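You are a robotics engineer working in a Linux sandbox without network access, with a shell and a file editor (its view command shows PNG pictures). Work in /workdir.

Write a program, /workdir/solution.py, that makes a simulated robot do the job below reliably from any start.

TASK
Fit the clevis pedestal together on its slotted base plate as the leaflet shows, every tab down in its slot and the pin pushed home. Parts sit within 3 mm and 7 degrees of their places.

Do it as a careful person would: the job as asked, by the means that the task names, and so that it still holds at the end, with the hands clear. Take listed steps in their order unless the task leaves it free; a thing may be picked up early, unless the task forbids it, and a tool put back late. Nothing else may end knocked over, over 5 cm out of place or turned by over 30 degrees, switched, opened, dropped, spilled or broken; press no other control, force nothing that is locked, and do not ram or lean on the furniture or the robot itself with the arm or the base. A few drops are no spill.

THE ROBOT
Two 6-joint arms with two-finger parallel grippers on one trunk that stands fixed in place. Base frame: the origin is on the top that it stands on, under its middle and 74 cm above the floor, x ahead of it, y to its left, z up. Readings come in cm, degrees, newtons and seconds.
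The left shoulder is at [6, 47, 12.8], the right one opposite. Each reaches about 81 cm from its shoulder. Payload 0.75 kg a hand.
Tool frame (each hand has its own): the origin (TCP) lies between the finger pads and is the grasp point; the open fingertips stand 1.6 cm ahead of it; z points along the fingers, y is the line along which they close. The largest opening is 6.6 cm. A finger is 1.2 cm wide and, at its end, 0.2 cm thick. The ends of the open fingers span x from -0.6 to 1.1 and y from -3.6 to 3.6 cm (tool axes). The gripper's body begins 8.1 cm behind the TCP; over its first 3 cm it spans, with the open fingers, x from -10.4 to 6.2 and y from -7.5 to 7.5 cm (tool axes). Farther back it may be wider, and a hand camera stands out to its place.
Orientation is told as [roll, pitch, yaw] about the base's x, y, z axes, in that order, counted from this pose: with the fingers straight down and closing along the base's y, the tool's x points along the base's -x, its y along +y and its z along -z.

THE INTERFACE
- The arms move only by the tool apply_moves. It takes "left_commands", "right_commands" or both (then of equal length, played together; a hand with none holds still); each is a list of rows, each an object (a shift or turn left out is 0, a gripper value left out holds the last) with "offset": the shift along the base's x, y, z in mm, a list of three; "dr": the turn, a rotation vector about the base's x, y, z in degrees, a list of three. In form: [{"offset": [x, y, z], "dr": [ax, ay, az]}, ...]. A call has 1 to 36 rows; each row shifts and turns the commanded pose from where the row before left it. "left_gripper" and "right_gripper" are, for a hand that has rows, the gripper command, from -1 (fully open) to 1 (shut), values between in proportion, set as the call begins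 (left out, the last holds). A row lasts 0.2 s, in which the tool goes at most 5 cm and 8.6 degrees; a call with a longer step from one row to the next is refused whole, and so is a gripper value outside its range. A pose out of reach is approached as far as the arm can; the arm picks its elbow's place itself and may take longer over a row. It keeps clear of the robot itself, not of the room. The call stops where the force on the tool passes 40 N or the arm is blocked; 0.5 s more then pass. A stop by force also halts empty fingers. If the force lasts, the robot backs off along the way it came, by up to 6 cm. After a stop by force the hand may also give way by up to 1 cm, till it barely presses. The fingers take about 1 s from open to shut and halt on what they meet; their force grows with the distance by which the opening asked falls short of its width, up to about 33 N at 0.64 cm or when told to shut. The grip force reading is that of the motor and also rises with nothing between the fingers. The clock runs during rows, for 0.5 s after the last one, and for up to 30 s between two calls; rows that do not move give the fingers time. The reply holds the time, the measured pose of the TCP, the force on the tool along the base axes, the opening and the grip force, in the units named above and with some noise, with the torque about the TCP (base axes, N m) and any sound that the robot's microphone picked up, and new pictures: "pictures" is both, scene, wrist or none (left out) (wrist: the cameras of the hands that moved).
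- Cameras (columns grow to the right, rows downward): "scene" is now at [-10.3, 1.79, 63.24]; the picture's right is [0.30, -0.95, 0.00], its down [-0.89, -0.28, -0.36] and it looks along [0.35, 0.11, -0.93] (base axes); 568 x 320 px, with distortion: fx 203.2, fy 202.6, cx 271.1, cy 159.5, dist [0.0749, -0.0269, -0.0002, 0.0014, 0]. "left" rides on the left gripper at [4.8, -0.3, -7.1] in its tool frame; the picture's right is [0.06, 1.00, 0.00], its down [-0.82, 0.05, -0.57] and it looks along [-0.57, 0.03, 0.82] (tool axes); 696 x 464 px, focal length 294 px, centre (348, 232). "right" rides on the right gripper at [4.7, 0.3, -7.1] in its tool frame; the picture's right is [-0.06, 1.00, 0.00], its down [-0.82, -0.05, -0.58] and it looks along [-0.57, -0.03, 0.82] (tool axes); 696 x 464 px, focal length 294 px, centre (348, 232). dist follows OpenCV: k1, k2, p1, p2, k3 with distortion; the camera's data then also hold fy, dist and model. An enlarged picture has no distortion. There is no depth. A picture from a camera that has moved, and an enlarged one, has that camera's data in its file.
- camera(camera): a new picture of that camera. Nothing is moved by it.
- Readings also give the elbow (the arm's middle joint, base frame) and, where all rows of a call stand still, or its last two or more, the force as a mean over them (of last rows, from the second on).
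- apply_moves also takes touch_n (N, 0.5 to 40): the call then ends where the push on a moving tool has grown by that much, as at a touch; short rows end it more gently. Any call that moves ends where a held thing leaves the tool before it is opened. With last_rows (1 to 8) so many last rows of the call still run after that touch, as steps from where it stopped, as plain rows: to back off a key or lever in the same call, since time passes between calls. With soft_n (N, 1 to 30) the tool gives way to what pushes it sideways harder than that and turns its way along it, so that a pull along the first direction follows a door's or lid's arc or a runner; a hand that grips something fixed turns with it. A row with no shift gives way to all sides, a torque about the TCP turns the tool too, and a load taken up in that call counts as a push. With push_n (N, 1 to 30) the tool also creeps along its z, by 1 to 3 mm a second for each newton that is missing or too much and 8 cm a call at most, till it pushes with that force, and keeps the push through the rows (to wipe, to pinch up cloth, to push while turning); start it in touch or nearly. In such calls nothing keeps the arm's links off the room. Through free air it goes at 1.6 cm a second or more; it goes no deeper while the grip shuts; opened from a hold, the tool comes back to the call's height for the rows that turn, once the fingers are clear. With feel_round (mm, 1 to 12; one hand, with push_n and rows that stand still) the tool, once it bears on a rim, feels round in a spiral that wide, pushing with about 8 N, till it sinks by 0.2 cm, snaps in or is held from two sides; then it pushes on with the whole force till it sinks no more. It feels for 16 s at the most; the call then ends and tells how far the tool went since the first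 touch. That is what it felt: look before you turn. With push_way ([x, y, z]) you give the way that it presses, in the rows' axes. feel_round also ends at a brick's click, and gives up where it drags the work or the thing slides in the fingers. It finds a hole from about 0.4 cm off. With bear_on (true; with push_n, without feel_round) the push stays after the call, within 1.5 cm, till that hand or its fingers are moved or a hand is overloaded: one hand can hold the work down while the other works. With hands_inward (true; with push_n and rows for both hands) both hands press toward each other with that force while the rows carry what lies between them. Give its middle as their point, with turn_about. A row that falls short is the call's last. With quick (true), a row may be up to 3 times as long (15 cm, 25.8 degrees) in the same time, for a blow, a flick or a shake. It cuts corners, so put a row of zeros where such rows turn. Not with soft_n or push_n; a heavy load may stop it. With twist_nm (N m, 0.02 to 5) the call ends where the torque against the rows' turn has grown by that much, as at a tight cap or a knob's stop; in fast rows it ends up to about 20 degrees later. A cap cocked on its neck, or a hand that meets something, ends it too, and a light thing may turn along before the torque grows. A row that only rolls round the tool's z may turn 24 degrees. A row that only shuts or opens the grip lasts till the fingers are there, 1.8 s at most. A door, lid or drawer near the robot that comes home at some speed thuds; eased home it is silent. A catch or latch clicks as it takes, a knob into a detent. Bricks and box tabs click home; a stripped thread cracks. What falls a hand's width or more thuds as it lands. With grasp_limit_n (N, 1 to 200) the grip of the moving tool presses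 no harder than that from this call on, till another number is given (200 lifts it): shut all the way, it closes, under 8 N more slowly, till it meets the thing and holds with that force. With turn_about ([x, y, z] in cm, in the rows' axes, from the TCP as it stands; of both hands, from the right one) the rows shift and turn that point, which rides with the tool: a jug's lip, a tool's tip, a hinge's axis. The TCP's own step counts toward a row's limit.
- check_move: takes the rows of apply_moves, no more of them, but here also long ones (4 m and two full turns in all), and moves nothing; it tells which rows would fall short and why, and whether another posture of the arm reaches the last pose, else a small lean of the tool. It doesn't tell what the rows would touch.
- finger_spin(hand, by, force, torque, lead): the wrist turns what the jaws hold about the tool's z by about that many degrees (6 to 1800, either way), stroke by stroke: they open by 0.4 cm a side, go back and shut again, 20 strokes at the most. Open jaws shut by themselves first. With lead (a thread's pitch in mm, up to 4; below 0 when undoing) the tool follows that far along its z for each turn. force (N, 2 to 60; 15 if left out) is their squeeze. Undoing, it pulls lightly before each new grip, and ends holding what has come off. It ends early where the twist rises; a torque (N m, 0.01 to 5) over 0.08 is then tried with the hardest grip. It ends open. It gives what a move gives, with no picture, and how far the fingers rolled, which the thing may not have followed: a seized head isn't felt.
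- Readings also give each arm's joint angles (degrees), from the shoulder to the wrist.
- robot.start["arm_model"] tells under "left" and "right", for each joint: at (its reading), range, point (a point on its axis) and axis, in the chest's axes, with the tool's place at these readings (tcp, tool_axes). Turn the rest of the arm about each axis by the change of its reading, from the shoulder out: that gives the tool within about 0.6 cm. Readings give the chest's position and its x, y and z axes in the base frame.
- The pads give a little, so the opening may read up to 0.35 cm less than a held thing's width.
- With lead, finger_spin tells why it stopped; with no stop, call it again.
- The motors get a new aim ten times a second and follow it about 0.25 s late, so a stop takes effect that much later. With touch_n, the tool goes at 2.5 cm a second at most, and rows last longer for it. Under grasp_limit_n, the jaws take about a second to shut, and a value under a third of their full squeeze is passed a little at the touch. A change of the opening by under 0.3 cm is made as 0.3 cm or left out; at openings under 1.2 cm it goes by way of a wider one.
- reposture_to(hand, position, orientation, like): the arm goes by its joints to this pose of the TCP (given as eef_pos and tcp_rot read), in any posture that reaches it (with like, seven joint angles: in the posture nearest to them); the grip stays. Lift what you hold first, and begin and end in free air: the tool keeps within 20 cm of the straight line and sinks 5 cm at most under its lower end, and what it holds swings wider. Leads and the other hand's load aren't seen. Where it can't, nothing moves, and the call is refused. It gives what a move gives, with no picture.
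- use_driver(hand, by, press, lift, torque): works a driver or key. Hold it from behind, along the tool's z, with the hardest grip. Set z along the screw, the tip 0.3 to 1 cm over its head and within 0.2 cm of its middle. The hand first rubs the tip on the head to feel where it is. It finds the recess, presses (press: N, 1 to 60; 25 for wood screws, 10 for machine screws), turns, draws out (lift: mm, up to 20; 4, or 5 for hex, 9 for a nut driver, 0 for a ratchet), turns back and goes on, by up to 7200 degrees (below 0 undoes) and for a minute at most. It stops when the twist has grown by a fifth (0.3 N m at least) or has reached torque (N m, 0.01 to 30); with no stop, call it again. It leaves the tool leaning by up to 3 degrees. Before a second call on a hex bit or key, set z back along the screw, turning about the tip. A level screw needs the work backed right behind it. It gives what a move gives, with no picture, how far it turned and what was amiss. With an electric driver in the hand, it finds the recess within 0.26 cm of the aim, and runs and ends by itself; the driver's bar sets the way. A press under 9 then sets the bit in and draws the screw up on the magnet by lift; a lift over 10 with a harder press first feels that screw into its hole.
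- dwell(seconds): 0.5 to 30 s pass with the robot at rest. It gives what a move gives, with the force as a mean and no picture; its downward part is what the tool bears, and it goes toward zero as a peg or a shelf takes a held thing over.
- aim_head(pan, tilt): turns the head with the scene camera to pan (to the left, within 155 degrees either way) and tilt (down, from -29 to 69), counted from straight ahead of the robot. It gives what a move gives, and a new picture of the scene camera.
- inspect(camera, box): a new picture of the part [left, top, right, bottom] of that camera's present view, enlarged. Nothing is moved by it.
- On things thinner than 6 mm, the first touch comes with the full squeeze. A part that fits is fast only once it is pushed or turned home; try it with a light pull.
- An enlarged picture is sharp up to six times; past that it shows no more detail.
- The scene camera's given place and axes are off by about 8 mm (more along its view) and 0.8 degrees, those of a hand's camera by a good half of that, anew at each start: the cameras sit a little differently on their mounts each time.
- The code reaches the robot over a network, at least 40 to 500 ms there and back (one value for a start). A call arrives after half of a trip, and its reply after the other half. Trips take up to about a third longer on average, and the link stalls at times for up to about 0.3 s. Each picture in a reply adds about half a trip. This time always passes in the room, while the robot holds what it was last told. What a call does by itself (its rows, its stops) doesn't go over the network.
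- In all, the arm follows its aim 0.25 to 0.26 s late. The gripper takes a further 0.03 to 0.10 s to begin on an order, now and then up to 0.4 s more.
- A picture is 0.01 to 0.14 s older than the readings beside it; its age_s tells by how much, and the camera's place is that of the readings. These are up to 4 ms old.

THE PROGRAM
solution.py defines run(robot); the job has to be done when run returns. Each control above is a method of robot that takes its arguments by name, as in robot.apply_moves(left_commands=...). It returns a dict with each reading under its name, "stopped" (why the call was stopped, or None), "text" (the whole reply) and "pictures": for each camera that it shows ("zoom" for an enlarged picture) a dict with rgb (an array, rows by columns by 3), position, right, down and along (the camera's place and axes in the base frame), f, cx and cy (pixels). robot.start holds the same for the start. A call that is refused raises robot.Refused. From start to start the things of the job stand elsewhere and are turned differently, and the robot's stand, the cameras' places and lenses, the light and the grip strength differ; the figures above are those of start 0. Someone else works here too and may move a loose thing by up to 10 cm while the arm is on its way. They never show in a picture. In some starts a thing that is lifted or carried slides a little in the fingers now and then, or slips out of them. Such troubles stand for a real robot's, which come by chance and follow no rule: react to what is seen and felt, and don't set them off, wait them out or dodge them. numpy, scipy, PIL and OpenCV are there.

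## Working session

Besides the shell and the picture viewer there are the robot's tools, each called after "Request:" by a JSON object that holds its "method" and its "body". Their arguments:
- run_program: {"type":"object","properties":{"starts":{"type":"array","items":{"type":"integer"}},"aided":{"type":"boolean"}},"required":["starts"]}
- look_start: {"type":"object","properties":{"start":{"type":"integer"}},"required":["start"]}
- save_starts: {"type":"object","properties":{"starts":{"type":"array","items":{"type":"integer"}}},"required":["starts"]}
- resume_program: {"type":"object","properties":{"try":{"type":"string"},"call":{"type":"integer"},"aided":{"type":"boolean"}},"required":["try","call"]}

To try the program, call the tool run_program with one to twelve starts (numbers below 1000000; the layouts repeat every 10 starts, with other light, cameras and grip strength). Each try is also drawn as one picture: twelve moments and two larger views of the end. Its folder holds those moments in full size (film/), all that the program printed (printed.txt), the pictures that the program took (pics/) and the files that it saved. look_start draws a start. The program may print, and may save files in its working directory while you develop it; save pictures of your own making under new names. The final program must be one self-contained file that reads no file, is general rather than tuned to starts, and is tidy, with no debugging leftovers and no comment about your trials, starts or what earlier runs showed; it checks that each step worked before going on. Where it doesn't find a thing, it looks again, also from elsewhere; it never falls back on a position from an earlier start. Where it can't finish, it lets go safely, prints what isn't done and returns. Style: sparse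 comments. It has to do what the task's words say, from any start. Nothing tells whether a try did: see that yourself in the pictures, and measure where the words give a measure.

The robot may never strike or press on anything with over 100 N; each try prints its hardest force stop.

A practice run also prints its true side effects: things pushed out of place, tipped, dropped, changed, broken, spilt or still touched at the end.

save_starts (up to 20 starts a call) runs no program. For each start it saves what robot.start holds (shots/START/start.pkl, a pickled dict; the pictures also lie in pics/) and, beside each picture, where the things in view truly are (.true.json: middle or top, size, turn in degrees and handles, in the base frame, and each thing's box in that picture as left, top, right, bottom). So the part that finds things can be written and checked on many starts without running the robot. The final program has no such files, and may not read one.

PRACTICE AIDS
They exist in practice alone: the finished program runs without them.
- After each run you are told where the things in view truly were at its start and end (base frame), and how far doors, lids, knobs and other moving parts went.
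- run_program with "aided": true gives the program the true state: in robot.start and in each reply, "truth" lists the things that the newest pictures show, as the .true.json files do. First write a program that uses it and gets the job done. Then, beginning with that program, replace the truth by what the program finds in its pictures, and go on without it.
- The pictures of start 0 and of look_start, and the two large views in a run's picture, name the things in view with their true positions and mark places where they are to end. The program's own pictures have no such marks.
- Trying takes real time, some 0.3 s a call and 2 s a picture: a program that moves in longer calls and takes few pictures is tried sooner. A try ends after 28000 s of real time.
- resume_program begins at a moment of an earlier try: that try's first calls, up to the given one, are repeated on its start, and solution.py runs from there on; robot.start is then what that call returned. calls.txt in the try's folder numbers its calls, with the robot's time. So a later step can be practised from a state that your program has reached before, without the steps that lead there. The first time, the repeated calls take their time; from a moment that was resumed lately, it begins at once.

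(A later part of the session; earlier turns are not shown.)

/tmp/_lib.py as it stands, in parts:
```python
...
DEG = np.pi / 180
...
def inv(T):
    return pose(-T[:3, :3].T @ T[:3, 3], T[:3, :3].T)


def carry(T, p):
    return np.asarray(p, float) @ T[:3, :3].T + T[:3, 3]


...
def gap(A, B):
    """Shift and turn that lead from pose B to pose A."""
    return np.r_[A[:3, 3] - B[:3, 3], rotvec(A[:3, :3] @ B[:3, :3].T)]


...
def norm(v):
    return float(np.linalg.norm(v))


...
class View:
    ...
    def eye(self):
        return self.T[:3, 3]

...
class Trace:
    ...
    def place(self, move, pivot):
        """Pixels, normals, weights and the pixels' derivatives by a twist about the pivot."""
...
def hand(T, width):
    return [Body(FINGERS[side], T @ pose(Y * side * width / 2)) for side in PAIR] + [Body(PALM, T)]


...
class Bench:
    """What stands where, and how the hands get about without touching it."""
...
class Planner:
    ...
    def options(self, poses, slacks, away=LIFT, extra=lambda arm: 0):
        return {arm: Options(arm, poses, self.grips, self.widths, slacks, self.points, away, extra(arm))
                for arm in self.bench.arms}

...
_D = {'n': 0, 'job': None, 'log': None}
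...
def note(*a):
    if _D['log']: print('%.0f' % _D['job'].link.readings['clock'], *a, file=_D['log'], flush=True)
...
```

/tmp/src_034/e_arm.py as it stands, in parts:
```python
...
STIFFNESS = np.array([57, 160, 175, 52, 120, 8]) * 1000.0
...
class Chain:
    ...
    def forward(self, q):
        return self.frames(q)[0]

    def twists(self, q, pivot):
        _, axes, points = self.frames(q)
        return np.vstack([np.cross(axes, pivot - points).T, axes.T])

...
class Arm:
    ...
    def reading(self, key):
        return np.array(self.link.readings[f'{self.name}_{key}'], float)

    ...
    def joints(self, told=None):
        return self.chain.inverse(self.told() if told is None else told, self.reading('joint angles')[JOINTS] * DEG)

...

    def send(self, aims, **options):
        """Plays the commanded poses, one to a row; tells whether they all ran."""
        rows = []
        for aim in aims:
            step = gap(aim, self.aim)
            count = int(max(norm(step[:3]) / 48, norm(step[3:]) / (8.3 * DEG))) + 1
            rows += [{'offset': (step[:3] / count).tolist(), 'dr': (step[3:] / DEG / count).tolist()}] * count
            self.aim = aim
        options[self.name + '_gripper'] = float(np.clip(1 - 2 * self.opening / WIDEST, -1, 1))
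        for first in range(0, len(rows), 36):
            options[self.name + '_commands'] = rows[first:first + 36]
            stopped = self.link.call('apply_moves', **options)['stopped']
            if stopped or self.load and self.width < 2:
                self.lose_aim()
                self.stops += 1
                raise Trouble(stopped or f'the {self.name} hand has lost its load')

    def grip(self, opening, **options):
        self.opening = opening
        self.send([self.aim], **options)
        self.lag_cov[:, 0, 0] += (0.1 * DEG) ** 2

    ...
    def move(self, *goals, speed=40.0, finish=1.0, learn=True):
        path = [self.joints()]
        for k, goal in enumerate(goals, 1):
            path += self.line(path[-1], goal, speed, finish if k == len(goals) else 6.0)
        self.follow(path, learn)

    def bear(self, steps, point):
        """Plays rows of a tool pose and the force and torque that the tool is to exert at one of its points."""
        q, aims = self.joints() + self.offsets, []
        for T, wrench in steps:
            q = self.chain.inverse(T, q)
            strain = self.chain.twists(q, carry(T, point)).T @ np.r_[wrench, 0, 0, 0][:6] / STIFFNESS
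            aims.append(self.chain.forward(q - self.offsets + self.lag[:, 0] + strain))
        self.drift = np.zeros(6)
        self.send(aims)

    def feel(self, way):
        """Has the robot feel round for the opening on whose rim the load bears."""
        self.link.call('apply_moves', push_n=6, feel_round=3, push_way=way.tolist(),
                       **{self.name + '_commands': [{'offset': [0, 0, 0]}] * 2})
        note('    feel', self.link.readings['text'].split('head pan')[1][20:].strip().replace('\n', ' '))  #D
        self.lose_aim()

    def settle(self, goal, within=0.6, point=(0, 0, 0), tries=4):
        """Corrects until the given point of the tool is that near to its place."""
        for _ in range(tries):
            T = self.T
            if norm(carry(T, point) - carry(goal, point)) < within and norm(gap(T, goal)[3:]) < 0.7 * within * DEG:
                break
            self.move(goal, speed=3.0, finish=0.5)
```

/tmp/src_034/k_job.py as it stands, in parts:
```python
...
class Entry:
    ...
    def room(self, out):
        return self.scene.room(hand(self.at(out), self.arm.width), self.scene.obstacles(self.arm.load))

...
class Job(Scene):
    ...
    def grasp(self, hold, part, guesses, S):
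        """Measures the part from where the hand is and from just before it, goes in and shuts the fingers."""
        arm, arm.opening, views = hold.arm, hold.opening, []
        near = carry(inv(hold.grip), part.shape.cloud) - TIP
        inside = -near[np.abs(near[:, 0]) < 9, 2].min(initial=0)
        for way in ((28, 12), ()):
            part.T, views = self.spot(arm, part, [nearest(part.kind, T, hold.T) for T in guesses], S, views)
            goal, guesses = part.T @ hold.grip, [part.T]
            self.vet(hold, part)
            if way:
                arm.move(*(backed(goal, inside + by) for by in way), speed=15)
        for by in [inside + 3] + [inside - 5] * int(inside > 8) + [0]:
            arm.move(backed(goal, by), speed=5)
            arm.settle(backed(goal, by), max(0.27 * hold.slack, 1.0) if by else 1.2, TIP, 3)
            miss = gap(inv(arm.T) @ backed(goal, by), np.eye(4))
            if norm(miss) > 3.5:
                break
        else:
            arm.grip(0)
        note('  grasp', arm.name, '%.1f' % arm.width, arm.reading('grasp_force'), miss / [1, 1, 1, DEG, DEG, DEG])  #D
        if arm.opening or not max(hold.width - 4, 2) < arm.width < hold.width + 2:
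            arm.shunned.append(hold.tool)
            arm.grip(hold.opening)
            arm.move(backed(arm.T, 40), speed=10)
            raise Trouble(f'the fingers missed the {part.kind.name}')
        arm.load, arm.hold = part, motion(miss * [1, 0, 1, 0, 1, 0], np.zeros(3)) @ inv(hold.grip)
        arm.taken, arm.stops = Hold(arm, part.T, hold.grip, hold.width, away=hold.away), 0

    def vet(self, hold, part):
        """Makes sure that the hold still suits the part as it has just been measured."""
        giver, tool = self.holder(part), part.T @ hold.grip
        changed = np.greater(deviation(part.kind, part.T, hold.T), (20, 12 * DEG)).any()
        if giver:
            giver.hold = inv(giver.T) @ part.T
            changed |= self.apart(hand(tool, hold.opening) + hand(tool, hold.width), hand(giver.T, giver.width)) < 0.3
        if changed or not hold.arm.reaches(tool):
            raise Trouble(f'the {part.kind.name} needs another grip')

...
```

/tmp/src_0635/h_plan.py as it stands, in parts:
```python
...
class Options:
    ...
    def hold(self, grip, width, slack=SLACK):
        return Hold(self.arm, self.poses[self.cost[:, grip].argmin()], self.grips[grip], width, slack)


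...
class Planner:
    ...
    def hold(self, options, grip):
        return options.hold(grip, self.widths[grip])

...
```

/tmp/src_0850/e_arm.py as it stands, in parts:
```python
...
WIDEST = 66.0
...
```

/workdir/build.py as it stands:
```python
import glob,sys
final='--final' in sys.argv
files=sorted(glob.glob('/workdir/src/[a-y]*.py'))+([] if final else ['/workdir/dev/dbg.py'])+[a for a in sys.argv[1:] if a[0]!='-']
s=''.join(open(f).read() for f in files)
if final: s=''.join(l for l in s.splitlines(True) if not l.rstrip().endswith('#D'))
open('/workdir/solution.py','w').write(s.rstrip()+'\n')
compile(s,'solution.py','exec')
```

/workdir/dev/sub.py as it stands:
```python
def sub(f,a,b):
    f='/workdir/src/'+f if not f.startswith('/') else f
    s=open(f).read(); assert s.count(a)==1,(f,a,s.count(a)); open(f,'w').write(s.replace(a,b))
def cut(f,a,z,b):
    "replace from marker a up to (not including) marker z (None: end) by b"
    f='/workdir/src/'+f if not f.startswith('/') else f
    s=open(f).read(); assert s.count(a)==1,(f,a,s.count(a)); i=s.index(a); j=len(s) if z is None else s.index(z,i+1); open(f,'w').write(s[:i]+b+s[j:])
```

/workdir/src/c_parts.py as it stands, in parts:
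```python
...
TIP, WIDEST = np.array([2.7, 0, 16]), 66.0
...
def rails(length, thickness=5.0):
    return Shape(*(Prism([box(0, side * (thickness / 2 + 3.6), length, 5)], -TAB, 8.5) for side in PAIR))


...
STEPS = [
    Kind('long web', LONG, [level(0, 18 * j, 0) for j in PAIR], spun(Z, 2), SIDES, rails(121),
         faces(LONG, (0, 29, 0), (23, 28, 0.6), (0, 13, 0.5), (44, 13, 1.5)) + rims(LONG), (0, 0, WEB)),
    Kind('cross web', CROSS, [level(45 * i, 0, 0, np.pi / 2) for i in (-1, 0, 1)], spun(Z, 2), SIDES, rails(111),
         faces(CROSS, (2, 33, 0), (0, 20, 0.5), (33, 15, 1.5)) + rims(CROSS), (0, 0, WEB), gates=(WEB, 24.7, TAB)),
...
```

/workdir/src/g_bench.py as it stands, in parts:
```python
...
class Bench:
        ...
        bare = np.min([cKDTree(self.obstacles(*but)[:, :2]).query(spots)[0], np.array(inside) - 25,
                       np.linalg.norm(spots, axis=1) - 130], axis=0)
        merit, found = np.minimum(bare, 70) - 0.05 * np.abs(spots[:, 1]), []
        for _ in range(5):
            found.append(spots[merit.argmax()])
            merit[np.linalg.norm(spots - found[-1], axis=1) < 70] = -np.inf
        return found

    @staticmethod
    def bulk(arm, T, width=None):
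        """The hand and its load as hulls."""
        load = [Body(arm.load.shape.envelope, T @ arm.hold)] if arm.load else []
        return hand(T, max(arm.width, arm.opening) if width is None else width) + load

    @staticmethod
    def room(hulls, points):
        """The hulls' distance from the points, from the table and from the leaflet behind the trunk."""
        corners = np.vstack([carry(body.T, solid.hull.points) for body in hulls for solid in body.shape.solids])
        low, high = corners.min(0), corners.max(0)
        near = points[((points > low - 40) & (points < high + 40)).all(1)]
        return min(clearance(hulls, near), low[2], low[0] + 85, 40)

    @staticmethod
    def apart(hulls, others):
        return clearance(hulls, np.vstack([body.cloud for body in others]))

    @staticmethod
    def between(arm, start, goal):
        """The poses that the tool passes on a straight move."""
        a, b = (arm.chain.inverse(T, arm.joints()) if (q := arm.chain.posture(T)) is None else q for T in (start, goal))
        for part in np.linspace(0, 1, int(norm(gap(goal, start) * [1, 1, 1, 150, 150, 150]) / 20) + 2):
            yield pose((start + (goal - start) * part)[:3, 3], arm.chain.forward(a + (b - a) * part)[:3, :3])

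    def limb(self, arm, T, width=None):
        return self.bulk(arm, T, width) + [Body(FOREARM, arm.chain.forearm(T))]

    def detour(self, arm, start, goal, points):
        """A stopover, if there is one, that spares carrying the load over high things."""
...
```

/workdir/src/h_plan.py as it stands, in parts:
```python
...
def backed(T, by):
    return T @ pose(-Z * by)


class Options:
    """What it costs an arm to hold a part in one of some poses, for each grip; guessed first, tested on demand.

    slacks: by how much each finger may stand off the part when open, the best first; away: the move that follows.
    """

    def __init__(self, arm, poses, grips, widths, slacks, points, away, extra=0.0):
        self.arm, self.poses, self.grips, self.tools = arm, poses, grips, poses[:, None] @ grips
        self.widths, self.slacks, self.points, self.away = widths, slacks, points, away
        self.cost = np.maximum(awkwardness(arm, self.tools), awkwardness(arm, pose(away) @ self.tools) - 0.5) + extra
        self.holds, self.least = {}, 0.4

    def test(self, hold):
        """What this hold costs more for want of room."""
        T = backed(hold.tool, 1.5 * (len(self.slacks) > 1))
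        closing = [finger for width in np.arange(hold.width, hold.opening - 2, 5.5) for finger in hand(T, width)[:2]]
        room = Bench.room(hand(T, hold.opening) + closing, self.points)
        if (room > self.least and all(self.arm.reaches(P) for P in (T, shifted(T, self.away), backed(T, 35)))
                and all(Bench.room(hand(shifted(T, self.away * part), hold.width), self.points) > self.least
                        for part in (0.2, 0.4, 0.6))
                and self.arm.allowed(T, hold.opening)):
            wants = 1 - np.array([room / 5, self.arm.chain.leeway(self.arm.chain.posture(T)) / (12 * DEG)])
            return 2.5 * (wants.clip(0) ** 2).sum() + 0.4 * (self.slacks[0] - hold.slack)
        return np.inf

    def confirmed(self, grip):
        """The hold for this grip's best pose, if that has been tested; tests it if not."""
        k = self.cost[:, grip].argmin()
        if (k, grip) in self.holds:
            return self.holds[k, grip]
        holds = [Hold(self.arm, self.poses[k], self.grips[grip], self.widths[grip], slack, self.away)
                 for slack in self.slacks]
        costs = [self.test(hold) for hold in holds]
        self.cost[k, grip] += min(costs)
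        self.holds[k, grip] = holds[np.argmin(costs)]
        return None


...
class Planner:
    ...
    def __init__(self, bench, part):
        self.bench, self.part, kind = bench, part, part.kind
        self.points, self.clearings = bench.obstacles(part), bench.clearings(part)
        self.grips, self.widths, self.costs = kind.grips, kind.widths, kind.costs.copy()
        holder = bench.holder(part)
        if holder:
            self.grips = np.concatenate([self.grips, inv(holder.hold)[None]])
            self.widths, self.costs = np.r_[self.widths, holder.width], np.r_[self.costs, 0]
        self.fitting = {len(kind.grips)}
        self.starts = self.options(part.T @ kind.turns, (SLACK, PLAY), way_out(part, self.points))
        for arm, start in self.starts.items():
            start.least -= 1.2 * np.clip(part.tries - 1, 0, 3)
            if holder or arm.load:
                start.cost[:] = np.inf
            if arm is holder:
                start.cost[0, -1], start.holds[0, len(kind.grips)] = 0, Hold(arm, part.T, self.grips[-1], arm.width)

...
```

```bash
cd /workdir; cat > /tmp/e.py <<'E'
exec(open('/workdir/dev/sub.py').read())
sub('c_parts.py','rails(121)','rails(111)')
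sub('h_plan.py','''    slacks: by how much each finger may stand off the part when open, the best first; away: the move that follows.
''','''    slacks: by how much each finger may stand off the part when open, the best first; away: the move that follows;
    perches: how far short of their place the open fingers may land on something beside the part.
''')
sub('h_plan.py','''        self.holds, self.least = {}, 0.4

    def test(self, hold):
''','''        self.holds, self.least, self.perches = {}, 0.4, [0]

    def test(self, hold, perch):
''')
sub('h_plan.py','room = Bench.room(hand(T, hold.opening) + closing, self.points)','room = Bench.room(hand(backed(T, perch), hold.opening) + closing, self.points)')
sub('h_plan.py','+ 0.4 * (self.slacks[0] - hold.slack)','+ 0.4 * (self.slacks[0] - hold.slack) + 0.7 * perch')
sub('h_plan.py','costs = [self.test(hold) for hold in holds]','costs = [min(self.test(hold, perch) for perch in self.perches) for hold in holds]')
sub('h_plan.py','''            start.least -= 1.2 * np.clip(part.tries - 1, 0, 3)
''','''            start.least -= 0.8 * np.clip(part.tries - 2, 0, 4)
            start.perches += [4] * (part.tries > 1)
''')
cut('k_job.py','''        for by in [inside + 3] + [inside - 5] * int(inside > 8) + [0]:''','''        note('  grasp', arm.name''','''        miss = self.reach_in(hold, goal, inside)
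        if norm(miss) < 3.5:
            arm.grip(0)
''')
sub('k_job.py','''            arm.shunned.append(hold.tool)
            arm.grip(hold.opening)
            arm.move(backed(arm.T, 40), speed=10)
''','''            arm.shunned.append(hold.tool)
            arm.opening = hold.opening
            arm.bear([(arm.T, np.zeros(3))] * 3, TIP)
            arm.move(backed(arm.T, 40), speed=10)
''')
sub('k_job.py','''    def vet(self, hold, part):
''','''    @staticmethod
    def reach_in(hold, goal, inside):
        """Takes the fingers round the part, narrowing them if they land on something; gives the miss."""
        arm = hold.arm
        for by in [inside + 3] + [inside - 5] * int(inside > 8) + [0]:
            T, lag = backed(goal, by), arm.lag.copy()
            arm.move(T, speed=5)
            note('    in', by, (inv(arm.T) @ T)[:3, 3], arm.reading('wrist_force'))  #D
            if by < inside and norm(gap(T, arm.T)) > 2.2 and arm.reading('wrist_force') @ T[:3, 2] < -7:
                arm.lag = lag
                arm.grip(hold.width + 1.5)
                arm.move(T, speed=2, learn=False)
                note('    PERCH', (inv(arm.T) @ T)[:3, 3], arm.reading('wrist_force'), arm.width)  #D
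            else:
                arm.settle(T, max(0.27 * hold.slack, 1.0) if by else 1.2, TIP, 3)
            miss = gap(inv(arm.T) @ T, np.eye(4))
            if norm(miss) > 3.5:
                break
        return miss

    def vet(self, hold, part):
''')
sub('e_arm.py','''        """Corrects until the given point of the tool is that near to its place."""
        for _ in range(tries):
            T = self.T
            if norm(carry(T, point) - carry(goal, point)) < within and norm(gap(T, goal)[3:]) < 0.7 * within * DEG:
                break
''','''        """Corrects until the given point of the tool is that near to its place, or the fingers bear on something."""
        for _ in range(tries):
            T = self.T
            there = norm(carry(T, point) - carry(goal, point)) < within and norm(gap(T, goal)[3:]) < 0.7 * within * DEG
            if there or self.reading('wrist_force') @ T[:3, 2] < -15:
                break
''')
E
python /tmp/e.py; grep -n "settle(\|\.bear(" src/*.py; grep -h "^[0-9]* *at " runs/035_start11[0-5]/log.txt | tr -d '[]' | awk '$5>7 && $3>-8{n++; f=$11; s+=f; if(f>m)m=f; if(f>5)c++} END{print n, s/n, m, c}'
cat > /tmp/x.py <<'E'
_D['cap'] = 760
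E
python resume.py 035_start116 290 /tmp/x.py
```

```text
src/e_arm.py:240:    def settle(self, goal, within=0.6, point=(0, 0, 0), tries=4):
src/k_job.py:130:            arm.bear([(arm.T, np.zeros(3))] * 3, TIP)
src/k_job.py:150:                arm.settle(T, max(0.27 * hold.slack, 1.0) if by else 1.2, TIP, 3)
src/k_job.py:167:        arm.bear([(arm.T, np.zeros(3))], TIP)
482 -0.845021 2.1 
/workdir/runs/035_start116/job_0288_146.z call 146
```

```bash
cd /workdir; cat > /tmp/e.py <<'E'
exec(open('/workdir/dev/sub.py').read())
cut('k_job.py','''            if by < inside and norm(gap(T, arm.T)) > 2.2''','''            miss = gap(inv(arm.T) @ T, np.eye(4))''','''            arm.settle(T, max(0.27 * hold.slack, 1.0) if by else 1.2)
            if by < inside and arm.blocked(T):
                arm.lag, arm.opening = lag, hold.width + 1
                arm.bear(5, rows=4)
                arm.move(T, speed=2, learn=False)
                note('    PERCH', (inv(arm.T) @ T)[:3, 3], arm.reading('wrist_force'), arm.width)  #D
''')
sub('k_job.py','arm.bear([(arm.T, np.zeros(3))] * 3, TIP)','arm.bear(0, rows=3)')
sub('k_job.py','arm.bear([(arm.T, np.zeros(3))], TIP)','arm.bear(0)')
cut('e_arm.py','    def bear(self, steps, point):','    def feel(self, way):','''    def bear(self, force, rows=1):
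        """Has the fingertips push ahead with only this force from where they are."""
        q, T = self.joints(), self.T
        strain = force * T[:3, 2] @ self.chain.twists(q + self.offsets, carry(T, TIP))[:3] / STIFFNESS
        self.drift = np.zeros(6)
        self.send([self.chain.forward(q + self.lag[:, 0] + strain)] * rows)

''')
cut('e_arm.py','    def settle(self',None,'''    def blocked(self, goal):
        return (goal - self.T)[:3, 3] @ goal[:3, 2] > 1.8 and self.reading('wrist_force') @ goal[:3, 2] < -10

    def settle(self, goal, within):
        """Corrects until the fingertips are that near to their place, or bear on something."""
        for _ in range(3):
            off, askew = norm(carry(self.T, TIP) - carry(goal, TIP)), norm(gap(self.T, goal)[3:])
            if max(off, askew / (0.7 * DEG)) < within or self.blocked(goal):
                break
            self.move(goal, speed=3.0, finish=0.5)


''')
E
python /tmp/e.py; grep -n "\.grip(.*,.*=" src/*.py; python - <<'E'
exec(open('/workdir/dev/sub.py').read())
sub('e_arm.py','''    def grip(self, opening, **options):
        self.opening = opening
        self.send([self.aim], **options)
''','''    def grip(self, opening):
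        self.opening = opening
        self.send([self.aim])
''')
sub('e_arm.py','def send(self, aims, **options):','def send(self, aims):')
sub('e_arm.py','''        options[self.name + '_gripper'] = float(np.clip(1 - 2 * self.opening / WIDEST, -1, 1))
''','''        options = {self.name + '_gripper': float(np.clip(1 - 2 * self.opening / WIDEST, -1, 1))}
''')
E
python resume.py 035_start116 290 /tmp/x.py; python dev/lint.py
```

```text
/workdir/runs/035_start116/job_0288_146.z call 146
unused in run {'r', 'cls'}
unused in hides {'eye'}
unused in enter {'attempt'}
attr? 700 part sum
once: ['os', 'persistent_id', 'reducer_override', 'persistent_load']
long: [2478, 2487, 2493, 2495, 2499, 2532, 2537]
```

Request:
{"method": "resume_program", "body": {"try": "035_start116", "call": 146}}

```text
start 116: the program crashed; ended at 763 s after 203 calls; force stops 0; side effects: none; picture: runs/036_start116/film.png
truly, at the start (base frame, cm): slotted base plate middle [16.2, -2.0, 0.3], turned 96.0 degrees; long web middle [19.0, -18.0, 3.7], turned -180.0 degrees; end gusset middle [11.0, 17.7, 3.1], turned 180.0 degrees; clevis lug middle [11.0, 26.8, 3.2], turned -180.0 degrees; long web middle [19.0, -22.5, 3.7], turned -180.0 degrees; end gusset middle [11.0, 22.2, 3.1], turned 180.0 degrees; clevis lug middle [11.0, 31.3, 3.2], turned -180.0 degrees; cross web middle [19.0, -27.0, 3.4], turned -180.0 degrees; cross web middle [19.0, -31.5, 3.4], turned -180.0 degrees; cross web middle [19.0, -36.0, 3.4], turned -180.0 degrees; threaded boss middle [29.0, 12.3, 1.0], turned 107.0 degrees; threaded boss middle [29.8, 18.7, 1.0], turned 68.0 degrees; threaded boss middle [28.1, 26.9, 1.0], turned 76.0 degrees; threaded boss middle [25.1, 41.1, 1.0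], turned 122.0 degrees; top plate middle [20.0, 21.5, 2.1], turned 90.0 degrees; clevis pin middle [20.0, 34.0, 2.2], turned 90.0 degrees
truly, at the end (base frame, cm): slotted base plate middle [16.0, -2.1, 0.3], turned 96.0 degrees; long web middle [14.2, -2.3, 3.1], turned -84.0 degrees; end gusset middle [15.3, 4.7, 2.5], turned 97.0 degrees; clevis lug middle [11.0, 26.8, 3.2], turned -180.0 degrees; long web middle [17.8, -1.9, 3.1], turned -84.0 degrees; end gusset middle [11.0, 22.2, 3.1], turned 180.0 degrees; clevis lug middle [11.0, 31.3, 3.2], turned -180.0 degrees; cross web middle [15.5, 2.4, 2.8], turned -174.0 degrees; cross web middle [16.5, -6.5, 2.8], turned -174.0 degrees; cross web middle [16.0, -2.1, 2.8], turned -174.0 degrees; threaded boss middle [29.0, 12.3, 1.0], turned 107.0 degrees; threaded boss middle [29.8, 18.7, 1.0], turned 68.0 degrees; threaded boss middle [28.1, 26.9, 1.0], turned 76.0 degrees; threaded boss middle [25.1, 41.1, 1.0], turned 122.0 degrees; top plate middle [20.0, 21.5, 2.1], turned 90.0 degrees; clevis pin middle [20.0, 34.0, 2.2], turned 90.0 degrees
Setback: stopped in row 13 (right hand): the held thing left the tool; the commanded pose is now the measured one
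Traceback (most recent call last):
  File "solution.py", line 2542, in run
    _run(robot)
    ~~~~^^^^^^^
  File "solution.py", line 2462, in run
    job.work()
    ~~~~~~~~^^
  File "solution.py", line 2442, in work
    self.step()
    ~~~~~~~~~^^
  File "solution.py", line 2376, in step
    self.bring(part)
    ~~~~~~~~~~^^^^^^
  File "solution.py", line 2300, in bring
    self.park(self.other(first.arm))
    ~~~~~~~~~^^^^^^^^^^^^^^^^^^^^^^^
  File "solution.py", line 1505, in park
    self.travel(arm, self.rest(arm), finish=6)
    ~~~~~~~~~~~^^^^^^^^^^^^^^^^^^^^^^^^^^^^^^^
  File "solution.py", line 1493, in travel
    arm.move(*way, speed=12 if arm.stops else 28 if arm.load else 42, finish=finish)
    ~~~~~~~~^^^^^^^^^^^^^^^^^^^^^^^^^^^^^^^^^^^^^^^^^^^^^^^^^^^^^^^^^^^^^^^^^^^^^^^^
  File "solution.py", line 936, in move
    self.follow(path, learn)
    ~~~~~~~~~~~^^^^^^^^^^^^^
  File "solution.py", line 902, in follow
    self.send(aims)
    ~~~~~~~~~^^^^^^
  File "solution.py", line 884, in send
    stopped = self.link.call('apply_moves', **options)['stopped']
              ~~~~~~~~~~~~~~^^^^^^^^^^^^^^^^^^^^^^^^^^
  File "solution.py", line 741, in call
    count(control, reply)  #D
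    ~~~~~^^^^^^^^^^^^^^^^
  File "solution.py", line 2529, in count
    if reply.get('clock', 0) > _D.get('cap', 1500): raise RuntimeError('cap')
                                                    ^^^^^^^^^^^^^^^^^^^^^^^^^
RuntimeError: cap
```

```bash
cd /workdir; grep -E "==|TROUBLE|UNSEATED|DOUBT|GONE|hunt|grasp|PERCH| in " runs/036_start116/log.txt | sed 's/ (the readings.*//; s/; the commanded.*//; s/  */ /g' | cut -c1-140 | head -34; cat dev/x_slip.py; cat /tmp/cfg.py; cat dev/t_dead.py
```

```text
288 == cross web | r tip[ 0. 2. 25.] at[ 196. -233. 37.] z[-0.01 0.18 -0.98] face-0 | r tip[ 0. 2. 25.] at[303. -82. 68.] z[ 0. 0.71 -0.71] 
328 in 7.699999999999999 [0.22 0.24 1.32] [-0.3 0.5 2.4]
331 in 0 [ 0.26 -1.3 0.89] [1.6 0. 1.8]
336 grasp right 49.4 33.6 [ 0.43 -1.13 0.51 0.21 0.18 0.04]
347 STOP apply_moves stopped in row 13 (right hand): the held thing left the tool
350 TROUBLE stopped in row 13 (right hand): the held thing left the tool
415 hunt cross web 494 0.58 [0.31 0.82 0.77 0.71 0.48 0.34] [ 301.64 -105.32 2.24] [-0. 1. 0.01] 100
415 == cross web | r tip[25. 1. 25.] at[334. -97. 16.] z[-0.34 0. -0.94] face1 | r tip[25. 1. 25.] at[326. -14. 75.] z[ 0. 0.72 -0.69] face-
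455 in 9.500623206949577 [ 1.36 -0.42 -0.96] [ 2.6 3.7 -0.3]
456 in 0 [0.66 0.54 0.86] [ 3.4 3.2 -1. ]
461 grasp right 49.1 32.9 [ 0.01 0.31 0.29 0.06 -0.12 -0.11]
480 in 20.0 [-0.25 0.2 -0.71] [-2. 2.2 1. ]
482 in 12.0 [ 0.19 -0.14 0.45] [-0.7 1.9 0.7]
484 in 0 [-0.38 -0.38 0.84] [-2.2 1.9 0.7]
485 grasp left 4.4 33.5 [-0.38 -0.38 0.84 0.02 -0.02 -0.11]
533 == cross web | r tip[ 2. 0. 33.] at[ 195. -315. 60.] z[-0.01 0. -1. ] face-0 | r tip[ 2. 0. 33.] at[172. -66. 55.] z[ 0. 0. -1.] face6 T
550 in 20.0 [ 0.2 -0.7 -0.55] [-0.3 0.5 1.6]
552 in 12.0 [-0.32 -0.26 -0.34] [-0.1 -0.1 1.2]
554 in 0 [-0.44 0.09 0.82] [-0.6 0.6 2.3]
555 grasp right 4.4 33.8 [-0.44 0.09 0.82 -0.06 -0.21 -0.1 ]
591 == cross web | r tip[ 2. 0. 33.] at[ 195. -359. 60.] z[-0. 0. -1.] face-0 | r tip[ 2. 0. 33.] at[167. -21. 55.] z[ 0. 0. -1.] face6 True
608 in 20.0 [-0.33 0.34 -0.56] [-0.8 1.8 0.7]
610 in 12.0 [-0.23 -0.33 -0.15] [0.1 0.3 1.5]
611 in 0 [ 0.33 -0.29 1.13] [ 0. -0.1 1.5]
614 grasp right 4.4 33.6 [ 0.54 0.33 -0.19 -0.03 0.05 0.15]
651 == end gusset | l tip[ 5. 0. 12.] at[107. 177. 40.] z[ 0.26 -0. -0.97] face0 | l tip[ 5. 0. 12.] at[159. 53. 34.] z[ 0.03 -0.26 -0.97] f
669 in 20.07298019270268 [-0.59 1.54 -0.32] [-1.1 -0.1 1.4]
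671 in 12.07298019270268 [0.86 0.23 0.56] [-1. -0.1 1.2]
672 in 0 [ 0.48 -0.86 0.12] [-0.1 -0.4 1.9]
674 grasp left 3.9 32.9 [ 0.48 -0.86 0.12 -0.13 -0.16 -0.15]
726 == end gusset | l tip[-10. 0. 26.] at[134. 222. 50.] z[-0.5 -0. -0.87] face0 | l tip[-10. 0. 26.] at[300. 19. 76.] z[ 0. -0.61 -0.79] fa
# deliberate releases in mid-carry, to practise the recovery
_run, _follow, _pick = run, Arm.follow, Job.pick
_S = {}
def pick(self, hold, part):
    _S['left'] = None
    _pick(self, hold, part)
    name = part.kind.name
    if not part.stray and part.tries == 1 and _S['rng'].random() < _S['p'].get(name, 0):
        _S['left'] = int(_S['rng'].integers(2, 22))
def follow(self, path, learn):
    if not self.load or _S.get('left') is None: return _follow(self, path, learn)
    n = _S['left']
    if n >= len(path) - 1:
        _S['left'] = max(n - len(path) + 1, 0)
        if _S['left'] < 8: _S['left'] = 0
        return _follow(self, path, learn)
    _S['left'] = None
    if n: _follow(self, path[:n + 1], learn)
    self.opening = min(self.width + 12, WIDEST)
    _follow(self, path[n:n + 4], False)
    note('DROP', self.load.kind.name, (self.T @ self.hold)[:3, 3])
    self.grip(0)
    self.lose_aim()
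    raise Trouble('released')
def run(robot):
    key = [round(float(v), 2) for v in robot.start['pictures']['scene']['position']]
    _S['rng'] = np.random.default_rng(int(abs(sum(key)) * 1e4) + SEED)
    _S['p'] = {} if str(key) in PLAIN else CHANCE
    _D['cap'] = CAP
    Job.pick, Arm.follow = pick, follow
    try: _run(robot)
    except RuntimeError as e: print(e)
SEED, CAP = 1, 2400; PLAIN = []
CHANCE = {'long web': .05, 'cross web': .1, 'end gusset': .2, 'threaded boss': .05, 'top plate': .2, 'clevis lug': .15, 'clevis pin': .3}
import time; t0=time.time()
exec(open('/workdir/dev/lib.py').read())
print('load',time.time()-t0,[(k.name,len(k.grips)) for k in STEPS])
for run,clock in (('030_start42',1275),('030_start45',625),('030_start47',480)):
    job=jobat(run,clock)
    for part in [p for p in job.loose if p.stray]:
        t0=time.time()
        try:
            pl = Planner(job, part); holds, seated = pl.holds()
            print(run, part.kind.name, part.tries, part.T[2, :3], 'cost %.1f' % pl.cost, seated, 'away', holds[0].away, 't %.1f' % (time.time() - t0))
            for h in holds: print('     ', describe(h), 'w', h.width, h.slack)
        except Trouble as t: print(run, part.kind.name, part.tries, part.T[2,:3], t, 't %.1f' % (time.time() - t0))
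```

```bash
cd /workdir; sed 's/integers(2, 22)/integers(5, 14)/' dev/x_slip.py > dev/x_slip2.py; cat > /tmp/cfg.py <<'E'
SEED, CAP = 2, 2900; PLAIN = []
CHANCE = {'long web': .45, 'cross web': .6, 'end gusset': .6, 'top plate': .3, 'clevis lug': .6}
E
python build.py dev/x_slip2.py /tmp/cfg.py; cp -r src /tmp/src_037
```

```text
(no output)
```

Request:
{"method": "run_program", "body": {"starts": [70,72,74,76,77,79], "aided": true}}

```text
start 70: the program ran to its end; ended at 2737 s after 1621 calls; force stops 0; side effects: none; picture: runs/037_start70/film.png
truly, at the start (base frame, cm): slotted base plate middle [18.2, -0.8, 0.3], turned 61.0 degrees; long web middle [14.0, -18.0, 3.7], turned -180.0 degrees; end gusset middle [6.0, 17.7, 3.1], turned 180.0 degrees; clevis lug middle [6.0, 26.8, 3.2], turned -180.0 degrees; long web middle [14.0, -22.5, 3.7], turned -180.0 degrees; end gusset middle [6.0, 22.2, 3.1], turned 180.0 degrees; clevis lug middle [6.0, 31.3, 3.2], turned -180.0 degrees; cross web middle [14.0, -27.0, 3.4], turned -180.0 degrees; cross web middle [14.0, -31.5, 3.4], turned -180.0 degrees; cross web middle [14.0, -36.0, 3.4], turned -180.0 degrees; threaded boss middle [31.6, 7.6, 1.0], turned 75.0 degrees; threaded boss middle [24.7, 23.0, 1.0], turned 62.0 degrees; threaded boss middle [31.2, 27.1, 1.0], turned 91.0 degrees; threaded boss middle [21.1, 41.0, 1.0], turned 56.0 degrees; top plate middle [15.0, 21.5, 2.1], turned 90.0 degrees; clevis pin middle [15.0, 34.0, 2.2], turned 90.0 degrees
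truly, at the end (base frame, cm): slotted base plate middle [18.2, -0.8, 0.3], turned 61.0 degrees; long web middle [19.8, -1.6, 3.1], turned -119.0 degrees; clevis lug middle [18.8, 0.4, 8.2], turned -29.0 degrees; long web middle [16.6, 0.1, 3.1], turned -119.0 degrees; end gusset middle [14.9, -6.7, 2.5], turned -119.0 degrees; clevis lug middle [17.6, -1.9, 8.2], turned -29.0 degrees; cross web middle [16.0, -4.7, 2.8], turned -29.0 degrees; cross web middle [20.4, 3.2, 2.8], turned -29.0 degrees; cross web middle [18.2, -0.8, 2.8], turned 151.0 degrees; threaded boss middle [17.8, 8.4, 1.1], turned 50.0 degrees; threaded boss middle [26.2, 3.8, 1.1], turned 108.0 degrees; threaded boss middle [10.2, -5.2, 1.1], turned -28.0 degrees; threaded boss middle [18.6, -9.9, 1.1], turned -2.0 degrees; top plate middle [18.2, -0.7, 5.9], turned 61.0 degrees; clevis pin middle [18.5, -0.3, 8.7], turned 61.0 degrees
Setback: the right hand has lost its load
Setback: the right hand has lost its load
Setback: the right hand has lost its load
Setback: the right hand has lost its load
Setback: the left hand has lost its load
Setback: the left hand has lost its load
Setback: the fingers missed the end gusset
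Setback: the end gusset needs another grip
Setback: the left hand has lost its load
Setback: no grip suits the top plate
Setback: the left hand has lost its load
Setback: the fingers missed the clevis lug
Setback: the clevis lug is not where it was
Setback: the fingers missed the clevis lug
Setback: the clevis lug is not where it was
The pedestal is fitted together.

start 72: the program ran to its end; ended at 2191 s after 1333 calls; force stops 0; side effects: none; picture: runs/037_start72/film.png
truly, at the start (base frame, cm): slotted base plate middle [14.3, -4.5, 0.3], turned 88.0 degrees; long web middle [14.0, -18.0, 3.7], turned -180.0 degrees; end gusset middle [6.0, 17.7, 3.1], turned 180.0 degrees; clevis lug middle [6.0, 26.8, 3.2], turned -180.0 degrees; long web middle [14.0, -22.5, 3.7], turned -180.0 degrees; end gusset middle [6.0, 22.2, 3.1], turned 180.0 degrees; clevis lug middle [6.0, 31.3, 3.2], turned -180.0 degrees; cross web middle [14.0, -27.0, 3.4], turned -180.0 degrees; cross web middle [14.0, -31.5, 3.4], turned -180.0 degrees; cross web middle [14.0, -36.0, 3.4], turned -180.0 degrees; threaded boss middle [19.2, 8.7, 1.0], turned 89.0 degrees; threaded boss middle [26.5, 10.7, 1.0], turned 106.0 degrees; threaded boss middle [31.9, 19.2, 1.0], turned 102.0 degrees; threaded boss middle [25.5, 25.7, 1.0], turned 127.0 degrees; top plate middle [13.2, 22.1, 2.1], turned 89.0 degrees; clevis pin middle [15.0, 34.0, 2.2], turned 90.0 degrees
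truly, at the end (base frame, cm): slotted base plate middle [14.3, -4.5, 0.3], turned 88.0 degrees; long web middle [12.5, -4.4, 3.1], turned -93.0 degrees; end gusset middle [14.0, -11.3, 2.5], turned -92.0 degrees; clevis lug middle [14.3, -3.2, 8.2], turned -2.0 degrees; long web middle [16.1, -4.6, 3.1], turned 88.0 degrees; end gusset middle [14.5, 2.3, 2.5], turned 88.0 degrees; clevis lug middle [14.2, -5.8, 8.2], turned -2.0 degrees; cross web middle [14.1, -9.0, 2.8], turned 178.0 degrees; cross web middle [14.4, 0.0, 2.8], turned 178.0 degrees; cross web middle [14.3, -4.5, 2.8], turned 178.0 degrees; threaded boss middle [19.4, 3.1, 1.1], turned 43.0 degrees; threaded boss middle [9.8, 3.5, 1.1], turned 119.0 degrees; threaded boss middle [9.1, -12.1, 1.1], turned 33.0 degrees; threaded boss middle [18.8, -12.5, 1.1], turned 103.0 degrees; top plate middle [14.3, -4.5, 5.9], turned 87.0 degrees; clevis pin middle [14.3, -4.0, 8.7], turned 88.0 degrees
Setback: the right hand has lost its load
Setback: stopped in row 4 (right hand): the held thing left the tool; the commanded pose is now the measured one
Setback: the right hand has lost its load
Setback: the right hand has lost its load
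Setback: stopped in row 9 (right hand): the held thing left the tool; the commanded pose is now the measured one
Setback: the left hand has lost its load
Setback: the left hand has lost its load
Setback: no clear way for the left hand
The pedestal is fitted together.

start 74: the program ran to its end; ended at 2451 s after 1172 calls; force stops 0; side effects: none; picture: runs/037_start74/film.png
truly, at the start (base frame, cm): slotted base plate middle [18.1, -0.6, 0.3], turned 84.0 degrees; long web middle [14.0, -18.0, 3.7], turned -180.0 degrees; end gusset middle [6.0, 17.7, 3.1], turned 180.0 degrees; clevis lug middle [6.0, 26.8, 3.2], turned -180.0 degrees; long web middle [14.0, -22.5, 3.7], turned -180.0 degrees; end gusset middle [6.0, 22.2, 3.1], turned 180.0 degrees; clevis lug middle [6.0, 31.3, 3.2], turned -180.0 degrees; cross web middle [14.0, -27.0, 3.4], turned -180.0 degrees; cross web middle [14.0, -31.5, 3.4], turned -180.0 degrees; cross web middle [14.0, -36.0, 3.4], turned -180.0 degrees; threaded boss middle [29.7, 12.1, 1.0], turned 87.0 degrees; threaded boss middle [30.8, 22.3, 1.0], turned 58.0 degrees; threaded boss middle [24.1, 21.7, 1.0], turned 127.0 degrees; threaded boss middle [25.2, 29.2, 1.0], turned 76.0 degrees; top plate middle [15.0, 21.5, 2.1], turned 90.0 degrees; clevis pin middle [15.0, 34.0, 2.2], turned 90.0 degrees
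truly, at the end (base frame, cm): slotted base plate middle [18.1, -0.6, 0.3], turned 84.0 degrees; long web middle [16.3, -0.4, 3.1], turned -96.0 degrees; end gusset middle [17.4, -7.4, 2.5], turned -96.0 degrees; clevis lug middle [18.2, 0.7, 8.2], turned -6.0 degrees; long web middle [19.9, -0.8, 3.1], turned 84.0 degrees; end gusset middle [18.9, 6.1, 2.5], turned 83.0 degrees; clevis lug middle [17.9, -1.9, 8.2], turned -6.0 degrees; cross web middle [17.6, -5.1, 2.8], turned 174.0 degrees; cross web middle [18.1, -0.7, 2.8], turned 174.0 degrees; cross web middle [18.6, 3.8, 2.8], turned -6.0 degrees; threaded boss middle [14.2, 7.6, 1.1], turned 93.0 degrees; threaded boss middle [12.5, -7.9, 1.1], turned -10.0 degrees; threaded boss middle [23.8, 6.5, 1.1], turned 55.0 degrees; threaded boss middle [22.0, -9.0, 1.1], turned 58.0 degrees; top plate middle [18.1, -0.6, 5.9], turned 84.0 degrees; clevis pin middle [18.1, -0.1, 8.7], turned 84.0 degrees
Setback: the right hand has lost its load
Setback: the long web needs another grip
Setback: the right hand has lost its load
Setback: the right hand has lost its load
Setback: the right hand has lost its load
Setback: the right hand has lost its load
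Setback: the left hand has lost its load
Setback: the left hand has lost its load
Setback: the threaded boss is not where it was
Setback: the left hand has lost its load
The pedestal is fitted together.

start 76: the program ran to its end; ended at 1539 s after 737 calls; force stops 2, the hardest at 47 N; side effects: none; picture: runs/037_start76/film.png
truly, at the start (base frame, cm): slotted base plate middle [16.2, -2.0, 0.3], turned 96.0 degrees; long web middle [19.0, -18.0, 3.7], turned -180.0 degrees; end gusset middle [11.0, 17.7, 3.1], turned 180.0 degrees; clevis lug middle [11.0, 26.8, 3.2], turned -180.0 degrees; long web middle [19.0, -22.5, 3.7], turned -180.0 degrees; end gusset middle [11.0, 22.2, 3.1], turned 180.0 degrees; clevis lug middle [11.0, 31.3, 3.2], turned -180.0 degrees; cross web middle [19.0, -27.0, 3.4], turned -180.0 degrees; cross web middle [19.0, -31.5, 3.4], turned -180.0 degrees; cross web middle [19.0, -36.0, 3.4], turned -180.0 degrees; threaded boss middle [29.0, 12.3, 1.0], turned 107.0 degrees; threaded boss middle [29.8, 18.7, 1.0], turned 68.0 degrees; threaded boss middle [28.1, 26.9, 1.0], turned 76.0 degrees; threaded boss middle [25.1, 41.1, 1.0], turned 122.0 degrees; top plate middle [20.0, 21.5, 2.1], turned 90.0 degrees; clevis pin middle [20.0, 34.0, 2.2], turned 90.0 degrees
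truly, at the end (base frame, cm): slotted base plate middle [16.2, -2.0, 0.3], turned 97.0 degrees; long web middle [14.4, -2.2, 3.1], turned -83.0 degrees; end gusset middle [11.0, 17.7, 3.1], turned 180.0 degrees; clevis lug middle [11.0, 26.8, 3.2], turned -180.0 degrees; long web middle [18.0, -1.8, 3.1], turned 97.0 degrees; end gusset middle [11.0, 22.2, 3.1], turned 180.0 degrees; clevis lug middle [11.0, 31.3, 3.2], turned -180.0 degrees; cross web middle [15.7, 2.5, 2.8], turned -173.0 degrees; cross web middle [20.0, -14.2, 0.6], turned -179.0 degrees; cross web middle [19.0, -36.0, 3.4], turned -180.0 degrees; threaded boss middle [29.0, 12.3, 1.0], turned 107.0 degrees; threaded boss middle [29.8, 18.7, 1.0], turned 68.0 degrees; threaded boss middle [28.1, 26.9, 1.0], turned 76.0 degrees; threaded boss middle [25.1, 41.1, 1.0], turned 122.0 degrees; top plate middle [20.0, 21.5, 2.1], turned 90.0 degrees; clevis pin middle [20.0, 34.0, 2.2], turned 90.0 degrees
Setback: the right hand has lost its load
Setback: the right hand has lost its load
Setback: the right hand has lost its load
Setback: stopped in row 9 (right hand): the held thing left the tool; the commanded pose is now the measured one
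Setback: stopped in row 6 (right hand): the held thing left the tool; the commanded pose is now the measured one
Setback: no grip suits the cross web
Setback: no grip suits the cross web
Setback: the fingers missed the cross web
Setback: the fingers missed the cross web
Setback: the fingers missed the cross web
Setback: stopped in row 5 (right hand): the force on the tool passed its limit at 42 N (the readings are from after the stop); the commanded pose is now the measured one
Setback: no grip suits the cross web
Setback: no grip suits the cross web
Setback: the fingers missed the cross web
Setback: the fingers missed the cross web
Setback: the fingers missed the cross web
Setback: stopped in row 4 (right hand): the force on the tool passed its limit at 47 N (the readings are from after the stop); the commanded pose is now the measured one
Setback: no grip suits the cross web
Setback: no grip suits the cross web
Setback: the fingers missed the cross web
Not done: 2 x cross web not fitted, 2 x end gusset not fitted, 4 x threaded boss not fitted, 1 x top plate not fitted, 2 x clevis lug not fitted, 1 x clevis pin not fitted.

start 77: the program ran to its end; ended at 2067 s after 1161 calls; force stops 0; side effects: none; picture: runs/037_start77/film.png
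truly, at the start (base frame, cm): slotted base plate middle [16.5, -0.9, 0.3], turned 75.0 degrees; long web middle [14.0, -18.0, 3.7], turned -180.0 degrees; end gusset middle [6.0, 17.7, 3.1], turned 180.0 degrees; clevis lug middle [6.0, 26.8, 3.2], turned -180.0 degrees; long web middle [14.0, -22.5, 3.7], turned -180.0 degrees; end gusset middle [6.0, 22.2, 3.1], turned 180.0 degrees; clevis lug middle [6.0, 31.3, 3.2], turned -180.0 degrees; cross web middle [14.0, -27.0, 3.4], turned -180.0 degrees; cross web middle [14.0, -31.5, 3.4], turned -180.0 degrees; cross web middle [14.0, -36.0, 3.4], turned -180.0 degrees; threaded boss middle [30.4, 12.4, 1.0], turned 82.0 degrees; threaded boss middle [31.4, 17.4, 1.0], turned 102.0 degrees; threaded boss middle [31.3, 23.4, 1.0], turned 67.0 degrees; threaded boss middle [23.5, 26.4, 1.0], turned 73.0 degrees; top plate middle [14.8, 21.9, 2.1], turned 90.0 degrees; clevis pin middle [15.0, 34.0, 2.2], turned 90.0 degrees
truly, at the end (base frame, cm): slotted base plate middle [16.5, -0.9, 0.3], turned 75.0 degrees; long web middle [18.3, -1.4, 3.1], turned -106.0 degrees; end gusset middle [14.7, -7.4, 2.5], turned -105.0 degrees; clevis lug middle [16.1, -2.1, 8.2], turned -16.0 degrees; long web middle [14.8, -0.4, 3.1], turned -106.0 degrees; end gusset middle [18.4, 5.6, 2.5], turned 75.0 degrees; clevis lug middle [16.8, 0.4, 8.2], turned 164.0 degrees; cross web middle [15.3, -5.2, 2.8], turned -15.0 degrees; cross web middle [16.5, -0.9, 2.8], turned -15.0 degrees; cross web middle [17.7, 3.4, 2.8], turned -15.0 degrees; threaded boss middle [14.0, 7.9, 1.1], turned 59.0 degrees; threaded boss middle [23.2, 5.3, 1.1], turned 20.0 degrees; threaded boss middle [19.1, -9.7, 1.1], turned 27.0 degrees;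 threaded boss middle [9.8, -7.1, 1.1], turned -22.0 degrees; top plate middle [16.5, -0.8, 5.9], turned 74.0 degrees; clevis pin middle [16.6, -0.3, 8.7], turned 74.0 degrees
Setback: the left hand has lost its load
Setback: the left hand has lost its load
Setback: the left hand has lost its load
Setback: no grip suits the clevis lug
Setback: no grip suits the clevis lug
Setback: the left hand has lost its load
Setback: no grip suits the clevis lug
Setback: no grip suits the clevis lug
Setback: no grip suits the clevis lug
Setback: no grip suits the clevis lug
The pedestal is fitted together.

start 79: the program ran to its end; ended at 2902 s after 1834 calls; force stops 0; side effects: ped pin is still touched; picture: runs/037_start79/film.png
truly, at the start (base frame, cm): slotted base plate middle [17.5, -1.3, 0.3], turned 76.0 degrees; long web middle [19.0, -18.0, 3.7], turned -180.0 degrees; end gusset middle [11.0, 17.7, 3.1], turned 180.0 degrees; clevis lug middle [11.0, 26.8, 3.2], turned -180.0 degrees; long web middle [19.0, -22.5, 3.7], turned -180.0 degrees; end gusset middle [11.0, 22.2, 3.1], turned 180.0 degrees; clevis lug middle [11.0, 31.3, 3.2], turned -180.0 degrees; cross web middle [19.0, -27.0, 3.4], turned -180.0 degrees; cross web middle [19.0, -31.5, 3.4], turned -180.0 degrees; cross web middle [19.0, -36.0, 3.4], turned -180.0 degrees; threaded boss middle [30.0, 17.4, 1.0], turned 71.0 degrees; threaded boss middle [34.5, 18.1, 1.0], turned 130.0 degrees; threaded boss middle [27.4, 26.9, 1.0], turned 85.0 degrees; threaded boss middle [28.8, 40.4, 1.0], turned 53.0 degrees; top plate middle [20.0, 21.5, 2.1], turned 90.0 degrees; clevis pin middle [20.0, 34.0, 2.2], turned 90.0 degrees
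truly, at the end (base frame, cm): slotted base plate middle [17.5, -1.3, 0.3], turned 76.0 degrees; long web middle [15.7, -0.8, 3.1], turned -104.0 degrees; clevis lug middle [17.2, -2.5, 8.2], turned 165.0 degrees; long web middle [19.2, -1.7, 3.1], turned -104.0 degrees; end gusset middle [15.8, -7.8, 2.5], turned -104.0 degrees; clevis lug middle [17.8, 0.0, 8.2], turned -15.0 degrees; cross web middle [18.6, 3.1, 2.8], turned 166.0 degrees; cross web middle [17.5, -1.3, 2.8], turned -14.0 degrees; cross web middle [16.4, -5.6, 2.8], turned -15.0 degrees; threaded boss middle [14.8, 7.5, 1.1], turned 59.0 degrees; threaded boss middle [24.1, 5.1, 1.1], turned 32.0 degrees; threaded boss middle [10.9, -7.6, 1.1], turned 28.0 degrees; threaded boss middle [20.2, -10.0, 1.1], turned 0.0 degrees; top plate middle [17.5, -1.3, 5.9], turned 75.0 degrees; clevis pin middle [17.4, -1.5, 8.7], turned 76.0 degrees; leaflet middle [-17.8, 6.5, 13.3], turned 95.0 degrees
Setback: the right hand has lost its load
Setback: no grip suits the cross web
Setback: the fingers missed the cross web
Setback: stopped in row 10 (right hand): the held thing left the tool; the commanded pose is now the measured one
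Setback: the right hand has lost its load
Setback: the cross web is not where it was
Setback: the right hand has lost its load
Setback: the left hand has lost its load
Setback: the left hand has lost its load
Setback: the left hand has lost its load
Setback: stopped in row 9 (left hand): the held thing left the tool; the commanded pose is now the measured one
cap
```

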